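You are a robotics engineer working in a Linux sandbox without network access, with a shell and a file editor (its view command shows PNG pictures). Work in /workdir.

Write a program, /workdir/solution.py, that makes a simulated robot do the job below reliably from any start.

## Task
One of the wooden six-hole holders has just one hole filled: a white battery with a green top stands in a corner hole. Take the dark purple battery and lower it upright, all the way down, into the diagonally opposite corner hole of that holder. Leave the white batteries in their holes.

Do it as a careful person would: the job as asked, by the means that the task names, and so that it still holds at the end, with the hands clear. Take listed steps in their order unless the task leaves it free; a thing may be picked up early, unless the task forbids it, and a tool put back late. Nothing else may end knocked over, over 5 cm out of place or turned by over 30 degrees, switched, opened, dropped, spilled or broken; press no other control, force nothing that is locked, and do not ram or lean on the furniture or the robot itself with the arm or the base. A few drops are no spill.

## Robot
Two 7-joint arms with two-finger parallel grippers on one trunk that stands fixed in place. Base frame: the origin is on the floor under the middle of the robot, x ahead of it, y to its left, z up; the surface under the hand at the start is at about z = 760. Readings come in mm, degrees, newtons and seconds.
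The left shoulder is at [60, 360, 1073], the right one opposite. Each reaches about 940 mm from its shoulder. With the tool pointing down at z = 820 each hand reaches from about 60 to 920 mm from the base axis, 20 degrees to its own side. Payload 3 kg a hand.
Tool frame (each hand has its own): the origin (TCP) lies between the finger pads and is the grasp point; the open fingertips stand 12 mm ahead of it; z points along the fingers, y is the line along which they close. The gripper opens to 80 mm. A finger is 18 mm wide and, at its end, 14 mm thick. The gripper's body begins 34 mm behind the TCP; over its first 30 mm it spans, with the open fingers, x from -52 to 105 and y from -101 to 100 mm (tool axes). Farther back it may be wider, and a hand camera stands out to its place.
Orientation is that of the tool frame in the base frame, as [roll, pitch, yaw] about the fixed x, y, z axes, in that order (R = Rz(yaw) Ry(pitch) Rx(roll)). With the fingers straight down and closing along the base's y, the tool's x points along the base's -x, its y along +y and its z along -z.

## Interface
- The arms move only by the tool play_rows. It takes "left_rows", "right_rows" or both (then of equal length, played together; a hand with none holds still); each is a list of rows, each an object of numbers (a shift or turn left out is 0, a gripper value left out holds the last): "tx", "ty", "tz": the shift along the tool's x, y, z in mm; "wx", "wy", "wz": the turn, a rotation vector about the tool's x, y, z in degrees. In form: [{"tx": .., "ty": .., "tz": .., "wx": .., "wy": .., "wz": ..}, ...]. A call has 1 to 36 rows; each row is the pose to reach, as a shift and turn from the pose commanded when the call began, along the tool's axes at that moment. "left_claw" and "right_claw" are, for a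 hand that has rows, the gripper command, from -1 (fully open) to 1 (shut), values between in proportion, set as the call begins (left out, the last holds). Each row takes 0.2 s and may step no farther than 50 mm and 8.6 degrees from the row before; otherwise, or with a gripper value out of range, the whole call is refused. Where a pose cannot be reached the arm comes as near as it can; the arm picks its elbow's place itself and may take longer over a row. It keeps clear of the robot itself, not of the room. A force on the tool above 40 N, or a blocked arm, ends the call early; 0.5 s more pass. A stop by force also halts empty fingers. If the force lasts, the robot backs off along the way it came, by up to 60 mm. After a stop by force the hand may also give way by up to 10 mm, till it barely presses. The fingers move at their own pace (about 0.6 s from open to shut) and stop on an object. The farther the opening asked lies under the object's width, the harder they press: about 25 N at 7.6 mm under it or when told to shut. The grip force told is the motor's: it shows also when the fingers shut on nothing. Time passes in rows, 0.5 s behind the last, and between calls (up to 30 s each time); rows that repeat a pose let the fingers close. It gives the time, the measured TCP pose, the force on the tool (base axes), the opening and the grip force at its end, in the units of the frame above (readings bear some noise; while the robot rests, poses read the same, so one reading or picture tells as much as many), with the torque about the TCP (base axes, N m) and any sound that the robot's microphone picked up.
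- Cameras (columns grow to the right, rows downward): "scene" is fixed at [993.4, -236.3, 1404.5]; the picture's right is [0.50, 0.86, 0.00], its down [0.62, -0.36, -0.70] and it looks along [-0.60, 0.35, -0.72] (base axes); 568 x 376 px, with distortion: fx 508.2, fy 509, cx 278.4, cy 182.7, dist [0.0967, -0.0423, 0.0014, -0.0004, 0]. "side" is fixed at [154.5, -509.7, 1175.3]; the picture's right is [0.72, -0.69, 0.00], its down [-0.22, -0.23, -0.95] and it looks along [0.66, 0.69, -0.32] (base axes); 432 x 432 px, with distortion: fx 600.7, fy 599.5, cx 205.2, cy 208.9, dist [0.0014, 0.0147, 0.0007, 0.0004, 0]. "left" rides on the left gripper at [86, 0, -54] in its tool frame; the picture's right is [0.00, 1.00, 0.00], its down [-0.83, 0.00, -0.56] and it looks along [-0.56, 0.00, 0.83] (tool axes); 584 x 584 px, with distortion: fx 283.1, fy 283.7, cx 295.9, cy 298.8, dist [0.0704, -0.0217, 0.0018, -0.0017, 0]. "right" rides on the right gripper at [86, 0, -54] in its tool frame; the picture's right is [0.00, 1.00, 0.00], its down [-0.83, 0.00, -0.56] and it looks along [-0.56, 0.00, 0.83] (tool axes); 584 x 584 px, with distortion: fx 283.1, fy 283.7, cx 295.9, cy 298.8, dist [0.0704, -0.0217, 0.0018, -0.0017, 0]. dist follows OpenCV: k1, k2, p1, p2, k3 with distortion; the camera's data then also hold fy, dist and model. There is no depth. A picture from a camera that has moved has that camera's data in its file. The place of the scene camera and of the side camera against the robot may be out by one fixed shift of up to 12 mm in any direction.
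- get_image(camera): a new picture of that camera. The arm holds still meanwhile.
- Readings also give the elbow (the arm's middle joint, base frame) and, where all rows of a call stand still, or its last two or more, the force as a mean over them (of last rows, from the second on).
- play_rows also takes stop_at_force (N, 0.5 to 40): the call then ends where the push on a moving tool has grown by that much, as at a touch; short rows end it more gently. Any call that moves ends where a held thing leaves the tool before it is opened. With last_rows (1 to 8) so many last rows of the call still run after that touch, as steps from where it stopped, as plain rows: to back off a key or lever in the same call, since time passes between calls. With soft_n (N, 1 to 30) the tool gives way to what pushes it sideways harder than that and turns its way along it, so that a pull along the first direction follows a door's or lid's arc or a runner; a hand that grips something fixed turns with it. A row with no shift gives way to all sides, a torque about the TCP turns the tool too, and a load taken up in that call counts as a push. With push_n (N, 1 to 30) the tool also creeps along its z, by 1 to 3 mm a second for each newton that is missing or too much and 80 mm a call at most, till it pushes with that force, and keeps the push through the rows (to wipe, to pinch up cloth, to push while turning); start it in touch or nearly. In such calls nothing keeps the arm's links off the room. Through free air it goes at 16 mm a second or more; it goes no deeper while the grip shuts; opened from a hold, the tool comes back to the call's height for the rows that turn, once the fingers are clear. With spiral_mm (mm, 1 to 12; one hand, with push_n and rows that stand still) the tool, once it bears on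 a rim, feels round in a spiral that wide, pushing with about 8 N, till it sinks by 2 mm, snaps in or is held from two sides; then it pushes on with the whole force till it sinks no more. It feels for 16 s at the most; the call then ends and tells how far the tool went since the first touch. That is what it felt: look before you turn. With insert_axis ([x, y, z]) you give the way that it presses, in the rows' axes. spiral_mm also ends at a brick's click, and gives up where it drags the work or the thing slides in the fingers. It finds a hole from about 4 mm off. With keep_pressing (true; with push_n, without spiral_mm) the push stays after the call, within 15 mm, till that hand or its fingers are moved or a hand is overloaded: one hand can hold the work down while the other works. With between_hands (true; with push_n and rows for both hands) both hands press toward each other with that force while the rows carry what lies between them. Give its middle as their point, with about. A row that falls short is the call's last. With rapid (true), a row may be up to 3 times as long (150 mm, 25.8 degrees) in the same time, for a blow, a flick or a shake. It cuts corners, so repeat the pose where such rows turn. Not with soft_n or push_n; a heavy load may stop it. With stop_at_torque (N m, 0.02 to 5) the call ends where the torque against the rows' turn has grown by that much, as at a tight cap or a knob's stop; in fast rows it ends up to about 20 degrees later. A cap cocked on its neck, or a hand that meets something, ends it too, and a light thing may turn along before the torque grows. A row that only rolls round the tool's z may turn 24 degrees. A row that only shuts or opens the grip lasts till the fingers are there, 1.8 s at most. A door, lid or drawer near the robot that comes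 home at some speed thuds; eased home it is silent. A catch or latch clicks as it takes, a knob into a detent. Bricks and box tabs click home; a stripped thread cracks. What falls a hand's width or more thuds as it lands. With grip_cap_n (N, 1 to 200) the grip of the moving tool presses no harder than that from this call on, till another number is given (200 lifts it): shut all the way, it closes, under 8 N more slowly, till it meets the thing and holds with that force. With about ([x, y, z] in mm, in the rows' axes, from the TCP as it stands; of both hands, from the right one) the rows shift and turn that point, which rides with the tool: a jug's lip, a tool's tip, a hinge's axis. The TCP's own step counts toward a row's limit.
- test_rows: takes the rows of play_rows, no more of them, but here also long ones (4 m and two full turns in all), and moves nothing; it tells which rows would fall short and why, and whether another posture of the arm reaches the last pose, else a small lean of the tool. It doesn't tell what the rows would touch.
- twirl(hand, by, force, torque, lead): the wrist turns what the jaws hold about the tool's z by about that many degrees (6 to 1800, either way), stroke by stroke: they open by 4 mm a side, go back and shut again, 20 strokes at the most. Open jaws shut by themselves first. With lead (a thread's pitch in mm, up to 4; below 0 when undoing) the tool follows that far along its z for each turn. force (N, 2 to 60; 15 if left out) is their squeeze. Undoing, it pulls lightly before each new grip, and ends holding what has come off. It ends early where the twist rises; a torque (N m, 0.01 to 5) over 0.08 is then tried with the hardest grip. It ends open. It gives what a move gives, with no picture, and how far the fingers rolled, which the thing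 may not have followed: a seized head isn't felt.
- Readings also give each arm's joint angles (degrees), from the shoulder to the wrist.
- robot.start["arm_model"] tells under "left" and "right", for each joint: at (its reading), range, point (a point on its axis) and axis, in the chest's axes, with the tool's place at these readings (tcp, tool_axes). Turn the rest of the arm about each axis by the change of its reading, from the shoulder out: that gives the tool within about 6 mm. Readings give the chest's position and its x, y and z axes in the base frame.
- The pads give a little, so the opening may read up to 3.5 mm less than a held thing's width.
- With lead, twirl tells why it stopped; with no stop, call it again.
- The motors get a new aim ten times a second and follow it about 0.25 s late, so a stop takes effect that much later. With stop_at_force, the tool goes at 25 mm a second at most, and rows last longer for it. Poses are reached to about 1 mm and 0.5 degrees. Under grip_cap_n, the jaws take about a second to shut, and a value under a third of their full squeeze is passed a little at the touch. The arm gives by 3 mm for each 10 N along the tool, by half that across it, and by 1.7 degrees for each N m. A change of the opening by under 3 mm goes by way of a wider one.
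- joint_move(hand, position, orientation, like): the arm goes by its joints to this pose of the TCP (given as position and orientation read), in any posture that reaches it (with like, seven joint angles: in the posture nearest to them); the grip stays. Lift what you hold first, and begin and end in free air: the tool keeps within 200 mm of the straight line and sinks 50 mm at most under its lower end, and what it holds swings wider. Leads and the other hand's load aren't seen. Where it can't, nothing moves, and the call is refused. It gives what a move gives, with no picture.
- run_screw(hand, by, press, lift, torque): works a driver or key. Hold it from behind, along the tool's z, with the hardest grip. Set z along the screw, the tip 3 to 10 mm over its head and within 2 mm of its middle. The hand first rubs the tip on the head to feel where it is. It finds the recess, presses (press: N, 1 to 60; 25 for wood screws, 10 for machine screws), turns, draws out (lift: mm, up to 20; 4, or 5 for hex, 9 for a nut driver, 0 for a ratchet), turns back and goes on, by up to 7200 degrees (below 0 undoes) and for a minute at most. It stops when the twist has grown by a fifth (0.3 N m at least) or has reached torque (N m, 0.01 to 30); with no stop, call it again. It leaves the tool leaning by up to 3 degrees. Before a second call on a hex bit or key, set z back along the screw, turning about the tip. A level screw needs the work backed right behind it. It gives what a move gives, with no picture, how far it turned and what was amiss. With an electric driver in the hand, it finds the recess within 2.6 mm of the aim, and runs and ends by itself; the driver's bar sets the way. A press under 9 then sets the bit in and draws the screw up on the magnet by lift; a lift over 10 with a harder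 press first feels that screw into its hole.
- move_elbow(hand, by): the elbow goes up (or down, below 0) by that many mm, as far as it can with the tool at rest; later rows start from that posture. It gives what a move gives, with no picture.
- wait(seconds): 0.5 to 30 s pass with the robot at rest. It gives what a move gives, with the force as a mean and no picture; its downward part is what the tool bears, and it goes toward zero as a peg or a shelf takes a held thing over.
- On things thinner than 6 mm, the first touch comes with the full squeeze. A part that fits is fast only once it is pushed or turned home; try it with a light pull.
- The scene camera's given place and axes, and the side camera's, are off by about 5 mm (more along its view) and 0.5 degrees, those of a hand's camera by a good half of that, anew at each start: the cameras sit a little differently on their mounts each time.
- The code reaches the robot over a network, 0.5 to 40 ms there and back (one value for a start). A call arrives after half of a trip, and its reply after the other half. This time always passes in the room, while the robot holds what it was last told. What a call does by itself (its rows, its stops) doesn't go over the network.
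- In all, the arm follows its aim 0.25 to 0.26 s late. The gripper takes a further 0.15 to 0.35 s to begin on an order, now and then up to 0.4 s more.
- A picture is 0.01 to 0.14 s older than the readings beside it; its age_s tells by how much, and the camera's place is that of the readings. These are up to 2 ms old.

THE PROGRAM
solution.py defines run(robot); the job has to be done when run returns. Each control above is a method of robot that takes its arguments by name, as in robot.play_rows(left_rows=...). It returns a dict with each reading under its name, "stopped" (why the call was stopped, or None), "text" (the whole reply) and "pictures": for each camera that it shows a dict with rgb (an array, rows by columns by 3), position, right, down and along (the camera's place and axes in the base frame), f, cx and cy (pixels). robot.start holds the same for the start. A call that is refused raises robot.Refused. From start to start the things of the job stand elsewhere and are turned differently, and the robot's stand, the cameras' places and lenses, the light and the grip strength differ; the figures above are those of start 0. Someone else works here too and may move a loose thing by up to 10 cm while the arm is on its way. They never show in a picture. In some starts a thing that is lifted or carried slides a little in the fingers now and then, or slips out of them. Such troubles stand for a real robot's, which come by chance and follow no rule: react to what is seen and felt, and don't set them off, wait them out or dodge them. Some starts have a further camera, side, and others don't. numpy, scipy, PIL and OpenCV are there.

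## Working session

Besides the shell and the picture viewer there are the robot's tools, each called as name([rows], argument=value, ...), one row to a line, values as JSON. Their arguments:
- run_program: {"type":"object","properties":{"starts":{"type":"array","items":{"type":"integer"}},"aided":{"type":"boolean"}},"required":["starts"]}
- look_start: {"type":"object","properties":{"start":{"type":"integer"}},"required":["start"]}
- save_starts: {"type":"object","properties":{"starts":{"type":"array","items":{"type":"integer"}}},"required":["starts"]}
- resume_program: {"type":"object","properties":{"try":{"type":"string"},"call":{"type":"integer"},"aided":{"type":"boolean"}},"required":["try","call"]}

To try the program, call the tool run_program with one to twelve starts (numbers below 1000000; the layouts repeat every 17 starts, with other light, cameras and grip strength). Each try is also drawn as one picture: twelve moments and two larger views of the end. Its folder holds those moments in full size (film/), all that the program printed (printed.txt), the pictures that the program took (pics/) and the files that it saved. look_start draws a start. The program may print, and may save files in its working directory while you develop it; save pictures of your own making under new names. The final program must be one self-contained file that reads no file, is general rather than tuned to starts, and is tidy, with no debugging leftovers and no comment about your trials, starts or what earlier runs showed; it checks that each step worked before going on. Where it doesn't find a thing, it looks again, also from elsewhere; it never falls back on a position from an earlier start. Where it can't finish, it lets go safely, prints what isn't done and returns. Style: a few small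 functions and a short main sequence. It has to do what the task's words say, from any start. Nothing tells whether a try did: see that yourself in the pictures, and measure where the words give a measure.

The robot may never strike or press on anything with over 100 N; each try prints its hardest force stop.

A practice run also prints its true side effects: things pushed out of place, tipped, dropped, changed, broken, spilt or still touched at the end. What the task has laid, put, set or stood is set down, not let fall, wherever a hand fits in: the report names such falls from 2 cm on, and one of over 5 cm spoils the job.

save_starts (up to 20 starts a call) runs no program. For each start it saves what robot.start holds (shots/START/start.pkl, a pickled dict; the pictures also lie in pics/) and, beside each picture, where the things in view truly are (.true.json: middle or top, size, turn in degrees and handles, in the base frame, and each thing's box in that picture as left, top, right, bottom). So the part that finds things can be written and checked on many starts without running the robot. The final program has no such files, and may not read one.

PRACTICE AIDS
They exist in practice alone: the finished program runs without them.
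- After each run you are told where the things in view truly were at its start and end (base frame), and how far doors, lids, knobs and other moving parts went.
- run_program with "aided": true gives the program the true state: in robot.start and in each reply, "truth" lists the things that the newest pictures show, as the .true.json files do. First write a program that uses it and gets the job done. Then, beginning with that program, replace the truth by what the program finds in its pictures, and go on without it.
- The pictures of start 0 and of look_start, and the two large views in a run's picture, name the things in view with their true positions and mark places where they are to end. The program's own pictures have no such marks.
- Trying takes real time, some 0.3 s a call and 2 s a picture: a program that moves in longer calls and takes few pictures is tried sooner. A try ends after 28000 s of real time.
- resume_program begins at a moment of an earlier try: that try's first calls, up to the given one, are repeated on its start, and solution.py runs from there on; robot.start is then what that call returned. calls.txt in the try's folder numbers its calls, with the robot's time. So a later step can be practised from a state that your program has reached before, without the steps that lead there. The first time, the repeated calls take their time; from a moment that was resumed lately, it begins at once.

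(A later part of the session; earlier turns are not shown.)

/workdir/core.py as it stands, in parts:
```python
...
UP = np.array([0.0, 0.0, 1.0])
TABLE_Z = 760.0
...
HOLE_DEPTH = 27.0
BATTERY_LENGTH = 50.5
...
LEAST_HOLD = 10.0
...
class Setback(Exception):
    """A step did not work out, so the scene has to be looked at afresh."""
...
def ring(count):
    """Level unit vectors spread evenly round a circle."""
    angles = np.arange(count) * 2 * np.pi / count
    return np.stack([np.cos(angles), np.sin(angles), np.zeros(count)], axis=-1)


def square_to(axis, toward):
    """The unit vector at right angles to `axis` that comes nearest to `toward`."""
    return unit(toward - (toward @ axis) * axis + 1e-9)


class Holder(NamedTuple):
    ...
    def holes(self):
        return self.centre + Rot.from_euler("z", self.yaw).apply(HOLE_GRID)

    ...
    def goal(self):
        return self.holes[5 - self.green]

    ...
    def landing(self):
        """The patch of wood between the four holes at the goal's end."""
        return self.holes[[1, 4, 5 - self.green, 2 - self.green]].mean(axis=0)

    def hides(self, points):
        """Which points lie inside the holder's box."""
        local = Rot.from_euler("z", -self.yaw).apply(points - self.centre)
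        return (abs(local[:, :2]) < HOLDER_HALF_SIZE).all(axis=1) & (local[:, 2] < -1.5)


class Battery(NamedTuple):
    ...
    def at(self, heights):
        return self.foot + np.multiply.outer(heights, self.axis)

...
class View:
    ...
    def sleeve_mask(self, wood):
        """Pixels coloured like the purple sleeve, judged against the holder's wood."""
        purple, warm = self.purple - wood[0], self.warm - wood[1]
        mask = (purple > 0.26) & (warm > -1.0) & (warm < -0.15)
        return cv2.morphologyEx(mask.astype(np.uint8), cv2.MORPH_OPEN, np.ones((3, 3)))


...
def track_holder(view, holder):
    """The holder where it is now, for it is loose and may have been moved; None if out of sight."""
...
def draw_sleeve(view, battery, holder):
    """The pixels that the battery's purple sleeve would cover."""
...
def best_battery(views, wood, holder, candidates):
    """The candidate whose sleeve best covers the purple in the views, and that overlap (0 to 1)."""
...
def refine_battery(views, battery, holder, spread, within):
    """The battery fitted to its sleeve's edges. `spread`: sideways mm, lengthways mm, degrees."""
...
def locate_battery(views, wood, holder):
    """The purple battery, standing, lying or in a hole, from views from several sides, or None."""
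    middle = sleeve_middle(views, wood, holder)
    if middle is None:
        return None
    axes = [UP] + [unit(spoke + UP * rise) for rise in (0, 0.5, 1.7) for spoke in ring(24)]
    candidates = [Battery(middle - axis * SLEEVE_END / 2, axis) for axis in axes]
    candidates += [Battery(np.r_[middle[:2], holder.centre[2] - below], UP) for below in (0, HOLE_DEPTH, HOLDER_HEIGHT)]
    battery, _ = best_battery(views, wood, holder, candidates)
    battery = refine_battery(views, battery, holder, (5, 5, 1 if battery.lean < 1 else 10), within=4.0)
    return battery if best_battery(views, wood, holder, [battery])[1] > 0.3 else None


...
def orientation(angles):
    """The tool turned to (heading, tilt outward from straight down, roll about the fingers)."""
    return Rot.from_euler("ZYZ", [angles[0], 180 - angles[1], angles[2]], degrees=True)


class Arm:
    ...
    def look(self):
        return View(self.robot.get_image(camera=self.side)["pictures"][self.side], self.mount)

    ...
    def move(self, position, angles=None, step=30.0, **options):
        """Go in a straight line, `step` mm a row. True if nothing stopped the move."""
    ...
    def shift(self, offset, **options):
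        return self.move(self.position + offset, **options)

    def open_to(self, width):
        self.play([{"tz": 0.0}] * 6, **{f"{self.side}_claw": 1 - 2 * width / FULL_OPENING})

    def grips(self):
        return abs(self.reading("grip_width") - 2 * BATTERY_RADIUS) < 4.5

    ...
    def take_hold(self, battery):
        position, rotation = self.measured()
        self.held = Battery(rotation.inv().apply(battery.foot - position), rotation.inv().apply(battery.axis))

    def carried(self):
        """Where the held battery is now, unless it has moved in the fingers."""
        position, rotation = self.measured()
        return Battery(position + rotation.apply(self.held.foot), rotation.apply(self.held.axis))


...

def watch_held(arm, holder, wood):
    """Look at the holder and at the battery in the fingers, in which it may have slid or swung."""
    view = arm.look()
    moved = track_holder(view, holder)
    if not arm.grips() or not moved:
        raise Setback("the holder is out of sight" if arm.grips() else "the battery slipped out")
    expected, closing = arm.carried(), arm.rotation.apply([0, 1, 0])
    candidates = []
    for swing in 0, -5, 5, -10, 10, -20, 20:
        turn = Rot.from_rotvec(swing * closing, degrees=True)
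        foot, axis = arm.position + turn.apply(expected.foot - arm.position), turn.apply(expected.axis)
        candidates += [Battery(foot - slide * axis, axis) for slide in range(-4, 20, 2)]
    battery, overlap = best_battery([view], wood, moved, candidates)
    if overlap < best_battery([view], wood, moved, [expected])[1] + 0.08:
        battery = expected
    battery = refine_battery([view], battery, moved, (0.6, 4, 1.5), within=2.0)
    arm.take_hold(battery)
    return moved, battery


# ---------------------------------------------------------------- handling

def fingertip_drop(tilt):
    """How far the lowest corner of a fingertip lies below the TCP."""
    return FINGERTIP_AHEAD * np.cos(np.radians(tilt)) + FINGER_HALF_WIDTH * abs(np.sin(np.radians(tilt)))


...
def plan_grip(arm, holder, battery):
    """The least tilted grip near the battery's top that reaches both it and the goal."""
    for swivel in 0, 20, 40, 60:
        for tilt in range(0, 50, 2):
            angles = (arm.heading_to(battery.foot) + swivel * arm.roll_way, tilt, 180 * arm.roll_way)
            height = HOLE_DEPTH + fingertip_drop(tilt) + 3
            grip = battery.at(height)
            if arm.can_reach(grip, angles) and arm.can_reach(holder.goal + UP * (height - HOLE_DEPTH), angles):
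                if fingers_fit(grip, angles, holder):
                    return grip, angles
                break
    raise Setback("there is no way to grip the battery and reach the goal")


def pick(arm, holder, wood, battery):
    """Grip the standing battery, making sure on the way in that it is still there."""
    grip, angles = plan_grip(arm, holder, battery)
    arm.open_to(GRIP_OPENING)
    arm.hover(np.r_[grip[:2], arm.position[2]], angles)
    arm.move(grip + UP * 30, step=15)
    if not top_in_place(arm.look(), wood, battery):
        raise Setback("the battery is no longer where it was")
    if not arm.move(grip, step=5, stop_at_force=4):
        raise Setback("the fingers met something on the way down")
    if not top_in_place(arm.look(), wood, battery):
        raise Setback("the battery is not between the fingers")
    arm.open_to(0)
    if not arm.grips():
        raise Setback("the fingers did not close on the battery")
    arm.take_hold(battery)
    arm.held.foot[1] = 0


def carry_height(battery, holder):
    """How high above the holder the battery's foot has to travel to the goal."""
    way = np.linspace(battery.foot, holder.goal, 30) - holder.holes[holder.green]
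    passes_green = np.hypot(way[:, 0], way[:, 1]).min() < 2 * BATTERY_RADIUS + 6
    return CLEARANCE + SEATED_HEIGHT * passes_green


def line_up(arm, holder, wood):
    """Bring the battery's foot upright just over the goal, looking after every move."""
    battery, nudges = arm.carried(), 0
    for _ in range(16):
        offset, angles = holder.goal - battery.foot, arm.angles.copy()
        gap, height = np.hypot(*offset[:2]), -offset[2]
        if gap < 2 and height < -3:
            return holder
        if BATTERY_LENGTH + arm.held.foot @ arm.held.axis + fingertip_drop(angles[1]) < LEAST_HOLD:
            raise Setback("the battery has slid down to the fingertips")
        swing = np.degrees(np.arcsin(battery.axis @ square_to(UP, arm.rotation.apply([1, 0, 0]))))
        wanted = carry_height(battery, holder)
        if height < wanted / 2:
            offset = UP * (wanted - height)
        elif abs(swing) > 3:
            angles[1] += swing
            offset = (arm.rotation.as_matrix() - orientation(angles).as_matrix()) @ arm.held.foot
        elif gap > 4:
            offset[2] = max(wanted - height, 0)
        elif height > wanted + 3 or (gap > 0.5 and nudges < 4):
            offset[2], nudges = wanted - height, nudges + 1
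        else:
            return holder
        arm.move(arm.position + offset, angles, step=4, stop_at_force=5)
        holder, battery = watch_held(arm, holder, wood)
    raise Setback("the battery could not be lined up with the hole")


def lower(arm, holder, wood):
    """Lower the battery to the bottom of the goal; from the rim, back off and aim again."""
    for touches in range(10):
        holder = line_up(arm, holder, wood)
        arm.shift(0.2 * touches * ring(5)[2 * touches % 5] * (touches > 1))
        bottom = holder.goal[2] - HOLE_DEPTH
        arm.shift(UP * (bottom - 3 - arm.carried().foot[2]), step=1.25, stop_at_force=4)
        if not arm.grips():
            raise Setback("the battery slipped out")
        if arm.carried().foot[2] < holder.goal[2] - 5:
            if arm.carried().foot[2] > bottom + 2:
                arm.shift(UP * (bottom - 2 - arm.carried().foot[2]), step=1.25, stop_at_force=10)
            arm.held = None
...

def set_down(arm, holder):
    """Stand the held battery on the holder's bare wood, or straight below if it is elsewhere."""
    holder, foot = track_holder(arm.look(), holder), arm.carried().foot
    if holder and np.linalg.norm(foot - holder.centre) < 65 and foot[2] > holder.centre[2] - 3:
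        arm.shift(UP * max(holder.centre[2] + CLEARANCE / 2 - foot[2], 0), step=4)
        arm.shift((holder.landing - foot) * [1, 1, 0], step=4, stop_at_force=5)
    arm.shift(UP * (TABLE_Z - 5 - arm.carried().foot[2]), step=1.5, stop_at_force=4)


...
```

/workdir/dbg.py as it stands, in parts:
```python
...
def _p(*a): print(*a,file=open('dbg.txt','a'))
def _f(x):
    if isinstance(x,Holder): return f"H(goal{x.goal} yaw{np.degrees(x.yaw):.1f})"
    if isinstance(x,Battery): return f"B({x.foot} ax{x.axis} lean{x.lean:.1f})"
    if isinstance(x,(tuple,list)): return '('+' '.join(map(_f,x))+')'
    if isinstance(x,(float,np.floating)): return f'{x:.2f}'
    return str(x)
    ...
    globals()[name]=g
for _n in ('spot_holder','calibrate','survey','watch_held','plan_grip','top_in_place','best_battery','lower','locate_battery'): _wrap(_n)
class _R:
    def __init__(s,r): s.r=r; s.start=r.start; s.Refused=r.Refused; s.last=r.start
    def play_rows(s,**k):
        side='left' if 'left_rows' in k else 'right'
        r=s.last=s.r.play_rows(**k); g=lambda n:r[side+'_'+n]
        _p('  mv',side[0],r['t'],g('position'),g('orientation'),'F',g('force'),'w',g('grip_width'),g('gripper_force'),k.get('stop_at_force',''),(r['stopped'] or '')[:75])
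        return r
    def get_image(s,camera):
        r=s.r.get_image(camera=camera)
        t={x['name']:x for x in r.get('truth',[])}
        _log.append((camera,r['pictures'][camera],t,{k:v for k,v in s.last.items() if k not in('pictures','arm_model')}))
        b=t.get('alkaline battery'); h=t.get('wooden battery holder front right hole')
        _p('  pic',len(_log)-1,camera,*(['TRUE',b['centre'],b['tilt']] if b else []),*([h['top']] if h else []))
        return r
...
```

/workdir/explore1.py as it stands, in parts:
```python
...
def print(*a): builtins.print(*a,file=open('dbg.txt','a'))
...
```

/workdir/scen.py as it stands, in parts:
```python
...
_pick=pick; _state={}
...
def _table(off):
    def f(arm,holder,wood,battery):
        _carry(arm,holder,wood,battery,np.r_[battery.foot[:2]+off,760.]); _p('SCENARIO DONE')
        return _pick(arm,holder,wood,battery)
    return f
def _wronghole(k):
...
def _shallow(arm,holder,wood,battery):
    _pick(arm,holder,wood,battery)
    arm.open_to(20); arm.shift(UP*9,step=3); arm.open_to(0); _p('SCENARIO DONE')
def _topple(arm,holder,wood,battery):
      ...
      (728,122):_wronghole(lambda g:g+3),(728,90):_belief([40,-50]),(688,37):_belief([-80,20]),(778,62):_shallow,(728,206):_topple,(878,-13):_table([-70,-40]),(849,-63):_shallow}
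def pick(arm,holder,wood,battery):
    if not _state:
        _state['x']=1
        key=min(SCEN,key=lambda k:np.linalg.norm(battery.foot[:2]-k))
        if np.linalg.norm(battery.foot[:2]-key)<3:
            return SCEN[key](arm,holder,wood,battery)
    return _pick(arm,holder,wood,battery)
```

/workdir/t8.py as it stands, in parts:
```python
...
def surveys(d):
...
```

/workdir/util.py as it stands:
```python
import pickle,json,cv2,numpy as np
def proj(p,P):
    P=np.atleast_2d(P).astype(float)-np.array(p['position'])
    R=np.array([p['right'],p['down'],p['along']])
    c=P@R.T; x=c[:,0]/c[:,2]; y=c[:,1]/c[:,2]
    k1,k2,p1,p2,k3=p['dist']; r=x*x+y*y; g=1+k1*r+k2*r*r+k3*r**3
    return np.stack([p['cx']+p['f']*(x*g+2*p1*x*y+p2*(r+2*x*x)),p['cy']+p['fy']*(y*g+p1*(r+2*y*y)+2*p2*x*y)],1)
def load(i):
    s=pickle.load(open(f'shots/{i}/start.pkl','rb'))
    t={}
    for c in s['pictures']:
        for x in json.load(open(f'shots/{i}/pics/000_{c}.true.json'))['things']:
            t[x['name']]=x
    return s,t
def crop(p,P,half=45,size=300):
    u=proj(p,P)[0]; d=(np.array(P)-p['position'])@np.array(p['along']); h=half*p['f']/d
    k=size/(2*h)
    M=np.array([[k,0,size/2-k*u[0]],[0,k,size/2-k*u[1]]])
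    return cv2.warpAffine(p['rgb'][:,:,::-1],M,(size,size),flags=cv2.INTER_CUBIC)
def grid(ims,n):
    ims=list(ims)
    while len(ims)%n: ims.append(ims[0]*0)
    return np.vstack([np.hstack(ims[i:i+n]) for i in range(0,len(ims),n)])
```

View /workdir/v/c.png

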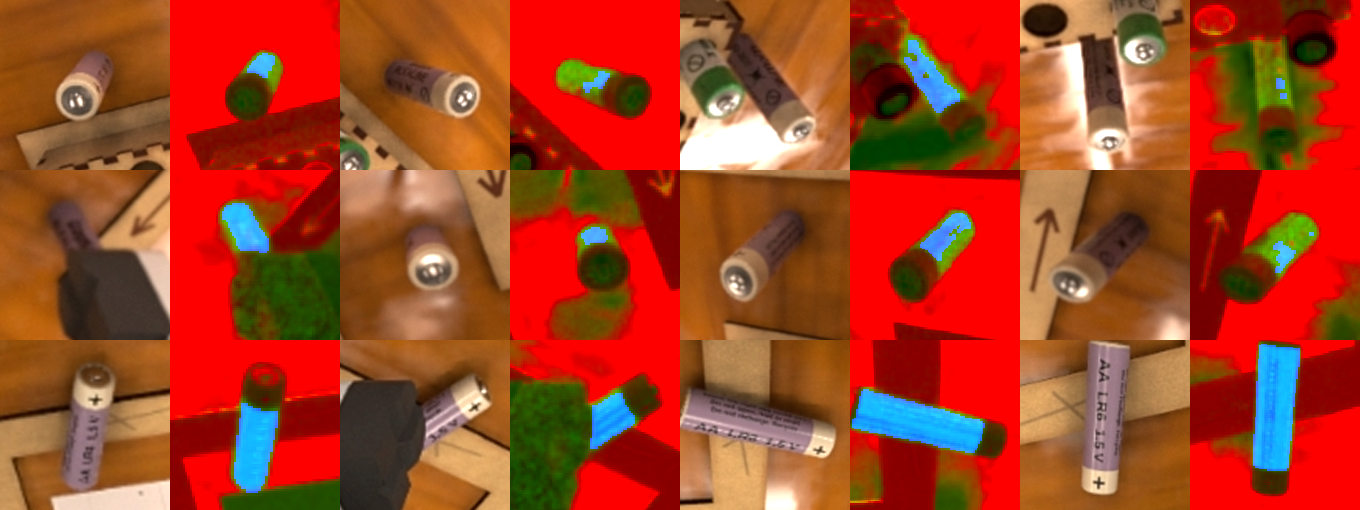

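```bash
cd /workdir && cat > t9.py <<'EOF'
from t8 import *
import glob
Hs=np.zeros((2,100,150)); Hb=np.zeros((100,150))
for d in sorted(glob.glob('runs/00[89]*')+glob.glob('runs/011*')):
    for n,(V,H,wood,t) in enumerate(surveys(d[5:])):
        if n>2: break
        if not t or t['tilt']>5: continue
        B=Battery(np.array(t['centre'])-UP*25.2+[0,0,H.centre[2]-790],UP)
        for v in V:
            m=draw_sleeve(v,B,H); i=cv2.erode(m,np.ones((3,3)))>0; o=cv2.dilate(m,np.ones((11,11)))==0
            op=lambda a:cv2.blur(a,(2,2))
            p,w=op(v.purple)-wood[0],op(v.warm)-wood[1]
            h=lambda k:np.histogram2d(p[k],w[k],bins=(100,150),range=((-0.2,0.8),(-1.5,1.5)))[0]
            Hs[int(t['centre'][2]==785)]+=h(i); Hb+=h(o)
f=lambda H:np.uint8(255*np.log1p(H)/np.log1p(H.max()))
im=np.dstack([f(Hs[0]),f(Hs[1]),f(Hb)])
ims=[cv2.resize(cv2.applyColorMap(f(H)[::-1],cv2.COLORMAP_TURBO),(450,300),interpolation=cv2.INTER_NEAREST) for H in (Hs[0],Hs[1],Hb)]
X=lambda w,p:(int((w+1.5)*150),int((0.8-p)*300))
for im in ims:
    cv2.polylines(im,[np.array([X(-1,.8),X(-1,.26),X(-.15,.26),X(-.15,.8)])],False,(255,255,255))
    cv2.line(im,X(0,0),X(0,.8),(128,128,128));cv2.line(im,X(.5,0),X(.5,.8),(128,128,128))
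cv2.imwrite('v/c.png',np.hstack(ims)); print(Hs.sum((1,2)),Hb.sum())
P,W=np.meshgrid(np.arange(100)*.01-.195,np.arange(150)*.02-1.49,indexing='ij')
for a,s,top in ((.26,0,-.15),(.26,0,0),(.26,.2,.1),(.26,.3,.1),(.26,.4,.1),(.26,.3,.2),(.28,.3,.1),(.3,0,.1),(.32,0,.1)):
    k=(P>a+s*np.maximum(W+.15,0))&(W<top)&(W>-1); print(a,s,top,(Hs*k).sum((1,2))/Hs.sum((1,2)),(Hb*k).sum())
EOF
python t9.py
```

```text
[114772.  10729.] 50944031.0
0.26 0 -0.15 [0.72 0.5 ] 58159.0
0.26 0 0 [0.83 0.8 ] 71928.0
0.26 0.2 0.1 [0.83 0.84] 73480.0
0.26 0.3 0.1 [0.83 0.83] 70900.0
0.26 0.4 0.1 [0.82 0.81] 69310.0
0.26 0.3 0.2 [0.83 0.83] 72389.0
0.28 0.3 0.1 [0.79 0.8 ] 50264.0
0.3 0 0.1 [0.76 0.83] 43685.0
0.32 0 0.1 [0.69 0.8 ] 34564.0
```

View /workdir/v/c.png

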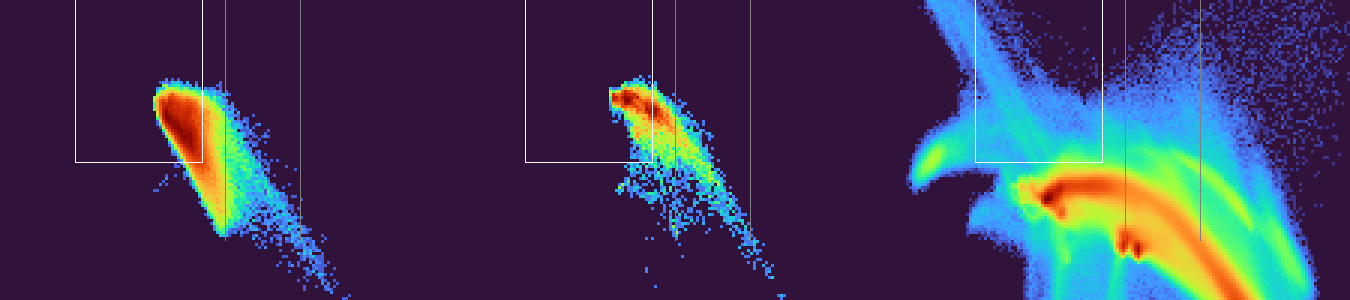

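```bash
cd /workdir && cp core.py core_v2.py && python - <<'EOF'
s=open('core.py').read()
def rep(a,b,n=1):
    global s
    assert s.count(a)==n,(a,s.count(a))
    s=s.replace(a,b)
def between(a,b,new):
    global s
    i=s.index(a); j=s.index(b,i); s=s[:i]+new+s[j:]
rep("mask = (purple > 0.26) & (warm > -1.0) & (warm < -0.15)","mask = (purple > 0.28) & (warm > -0.65) & (warm < 0.1)")
between('''        """The patch of wood between''','''    def hides''','''        """The bare wood between the goal and its three neighbours."""
        return (self.goal + self.holes[1]) / 2

''')
rep('''    battery, _ = best_battery(views, wood, holder, candidates)
    battery = refine''','''    battery, overlap = best_battery(views, wood, holder, candidates)
    if overlap < 0.1:
        return None
    battery = refine''')
rep("for swivel in 0, 20, 40, 60:","for swivel in range(0, 120, 20):")
rep('''    grip, angles = plan_grip(arm, holder, battery)
    arm.open_to(GRIP''','''    if battery.lean > 15:
        raise Setback("the battery is not standing upright")
    grip, angles = plan_grip(arm, holder, battery)
    arm.open_to(GRIP''')
between('def watch_held','# ---------------------------------------------------------------- handling','''def slipped_poses(arm):
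    """Where the held battery would be after sliding down or swinging between the pads."""
    battery, closing = arm.carried(), arm.rotation.apply([0, 1, 0])
    for swing in 0, -5, 5, -10, 10, -20, 20:
        turn = Rot.from_rotvec(swing * closing, degrees=True)
        foot, axis = arm.position + turn.apply(battery.foot - arm.position), turn.apply(battery.axis)
        yield from (Battery(foot - slide * axis, axis) for slide in range(-4, 20, 2))


def watch_held(arm, holder, wood):
    """Look at how the battery sits in the fingers, and give the holder's present place."""
    if not arm.grips():
        raise Setback("the battery slipped out")
    view, battery = arm.look(), arm.carried()
    seen = track_holder(view, holder)
    if not seen and np.linalg.norm(battery.foot - holder.goal) < 40:
        raise Setback("the holder is no longer under the battery")
    holder = seen or holder
    slipped, overlap = best_battery([view], wood, holder, list(slipped_poses(arm)))
    if overlap > best_battery([view], wood, holder, [battery])[1] + 0.08:
        battery = slipped
    arm.take_hold(refine_battery([view], battery, holder, (0.6, 4, 1.5), within=2.0))
    return holder


''')
between('def line_up','def set_down','''def line_up(arm, holder, wood):
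    """Bring the battery upright just over the goal, looking after every move."""
    nudges = 0
    for _ in range(16):
        battery, angles = arm.carried(), arm.angles.copy()
        offset = holder.goal + UP * carry_height(battery, holder) - battery.foot
        gap, rise = np.hypot(*offset[:2]), offset[2]
        swing = np.degrees(np.arcsin(battery.axis @ square_to(UP, arm.rotation.apply([1, 0, 0]))))
        if gap < 2 and battery.foot[2] < holder.goal[2] - 3:
            return holder
        if rise > 3:
            offset = UP * rise
        elif abs(swing) > 3:
            angles[1] += swing
            offset = (arm.rotation.as_matrix() - orientation(angles).as_matrix()) @ arm.held.foot
        elif gap > 4:
            offset[2] = max(rise, 0)
        elif rise < -3 or (gap > 0.5 and nudges < 4):
            nudges += 1
        else:
            return holder
        if BATTERY_LENGTH + arm.held.foot @ arm.held.axis + fingertip_drop(arm.angles[1]) < LEAST_HOLD:
            raise Setback("the battery has slid down to the fingertips")
        arm.move(arm.position + offset, angles, step=4, stop_at_force=5)
        holder = watch_held(arm, holder, wood)
    raise Setback("the battery could not be lined up with the hole")


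def sink(arm, level, force):
    """Lower the held battery until it touches or its foot is at `level`. Gives the foot's height."""
    arm.shift(UP * (level - arm.carried().foot[2]), step=1.25, stop_at_force=force)
    return arm.carried().foot[2]


def lower(arm, holder, wood):
    """Lower the battery to the bottom of the goal; from the rim, back off and aim again."""
    for touches in range(10):
        holder = line_up(arm, holder, wood)
        if touches > 2:
            arm.shift(0.2 * touches * ring(5)[2 * touches % 5])
        rim, bottom = holder.goal[2], holder.goal[2] - HOLE_DEPTH
        reached = sink(arm, bottom - 3, force=4)
        if reached < rim - 5:
            if reached > bottom + 2:
                sink(arm, bottom - 2, force=10)
            arm.held = None
            return
        holder = watch_held(arm, holder, wood)
    raise Setback("the battery would not enter the hole")


''')
rep("    arm.shift(UP * (TABLE_Z - 5 - arm.carried().foot[2]), step=1.5, stop_at_force=4)\n","    sink(arm, TABLE_Z - 5, force=4)\n")
open('core.py','w').write(s)

s=open('dbg.py').read()
rep("'watch_held',","")
rep("class _R:","""_wh=watch_held
def watch_held(arm,holder,wood):
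    try: h=_wh(arm,holder,wood)
    except Setback as e:
        _p('watch_held SETBACK',e); raise
    _p('watch_held',_f((h,arm.carried()))); return h
class _R:""")
open('dbg.py','w').write(s)
s=open('scen.py').read()
rep("arm.shift(UP*9,step=3)","arm.shift(UP*12,step=3)")
between("SCEN=","def pick","""def _swing(deg):
    def f(arm,holder,wood,battery):
        _pick(arm,holder,wood,battery)
        a=arm.angles.copy(); b=a+[0,deg,0]
        arm.open_to(24); arm.move(arm.position+UP*2,b); arm.open_to(0); arm.shift(UP*6,step=3); arm.move(arm.position,a); _p('SCENARIO DONE')
    return f
SCEN={(696,-13):_table([-95,0]),(728,166):_table([55,30]),(728,-58):_wronghole(lambda g:1),(728,122):_swing(9),(728,90):_swing(-9),
      (778,62):_shallow,(849,-63):_shallow,(713,94):_table([10,95])}
""")
open('scen.py','w').write(s)
EOF
cat core.py dbg.py scen.py > solution.py; python -c "import solution"; python - <<'EOF'
import sys; sys.path.insert(0,'/workdir')
import os; os.chdir('/workdir')
from t8 import *
import glob
from multiprocessing import Pool
def one(d):
    out=[]
    for n,(V,H,wood,t) in enumerate(surveys(d[5:])):
        if n>1: break
        b=locate_battery(V,wood,H)
        out.append('None' if b is None else '%.1f/%.2f/%.1f'%(np.linalg.norm((b.at(25.2)-t['centre'])[:2]),best_battery(V,wood,H,[b])[1],b.lean))
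    return d[5:]+' '+' '.join(out)
print(' | '.join(Pool(2).map(one,sorted(glob.glob('runs/009*')+glob.glob('runs/011*')+['runs/008_start14']))))
EOF
```

```text
008_start14 0.6/0.72/0.4 0.3/0.60/0.2 | 009_start11 0.7/0.66/0.6 0.9/0.54/0.2 | 009_start12 0.1/0.73/0.0 0.2/0.61/0.2 | 009_start13 1.7/0.73/0.2 0.9/0.66/0.1 | 009_start15 0.2/0.62/0.3 1.0/0.51/0.1 | 009_start18 0.5/0.66/0.1 0.8/0.59/0.2 | 009_start20 0.9/0.73/0.2 0.5/0.73/0.2 | 009_start21 1.3/0.69/0.4 1.1/0.70/0.4 | 009_start22 0.6/0.64/0.3 0.9/0.57/0.1 | 009_start23 0.2/0.72/0.1 0.2/0.60/0.3 | 009_start24 0.4/0.72/0.3 0.7/0.59/0.2 | 009_start8 1.3/0.70/0.2 0.9/0.59/0.5 | 009_start9 0.6/0.67/0.3 1.1/0.63/0.1 | 011_start0 0.3/0.69/0.2 0.7/0.73/0.2 | 011_start11 0.8/0.66/0.6 0.7/0.55/0.2 | 011_start13 1.5/0.72/0.2 1.0/0.66/0.1 | 011_start14 0.7/0.72/0.5 0.8/0.86/0.3 | 011_start15 0.4/0.61/0.3 0.6/0.52/0.0 | 011_start2 1.0/0.73/0.1 0.7/0.77/0.5 | 011_start3 0.5/0.75/0.0 1.0/0.63/0.3 | 011_start5 0.8/0.67/0.3 8.9/0.55/87.3 | 011_start8 1.4/0.70/0.1 1.1/0.56/0.2 | 011_start9 0.6/0.67/0.4 1.5/0.61/0.2
```

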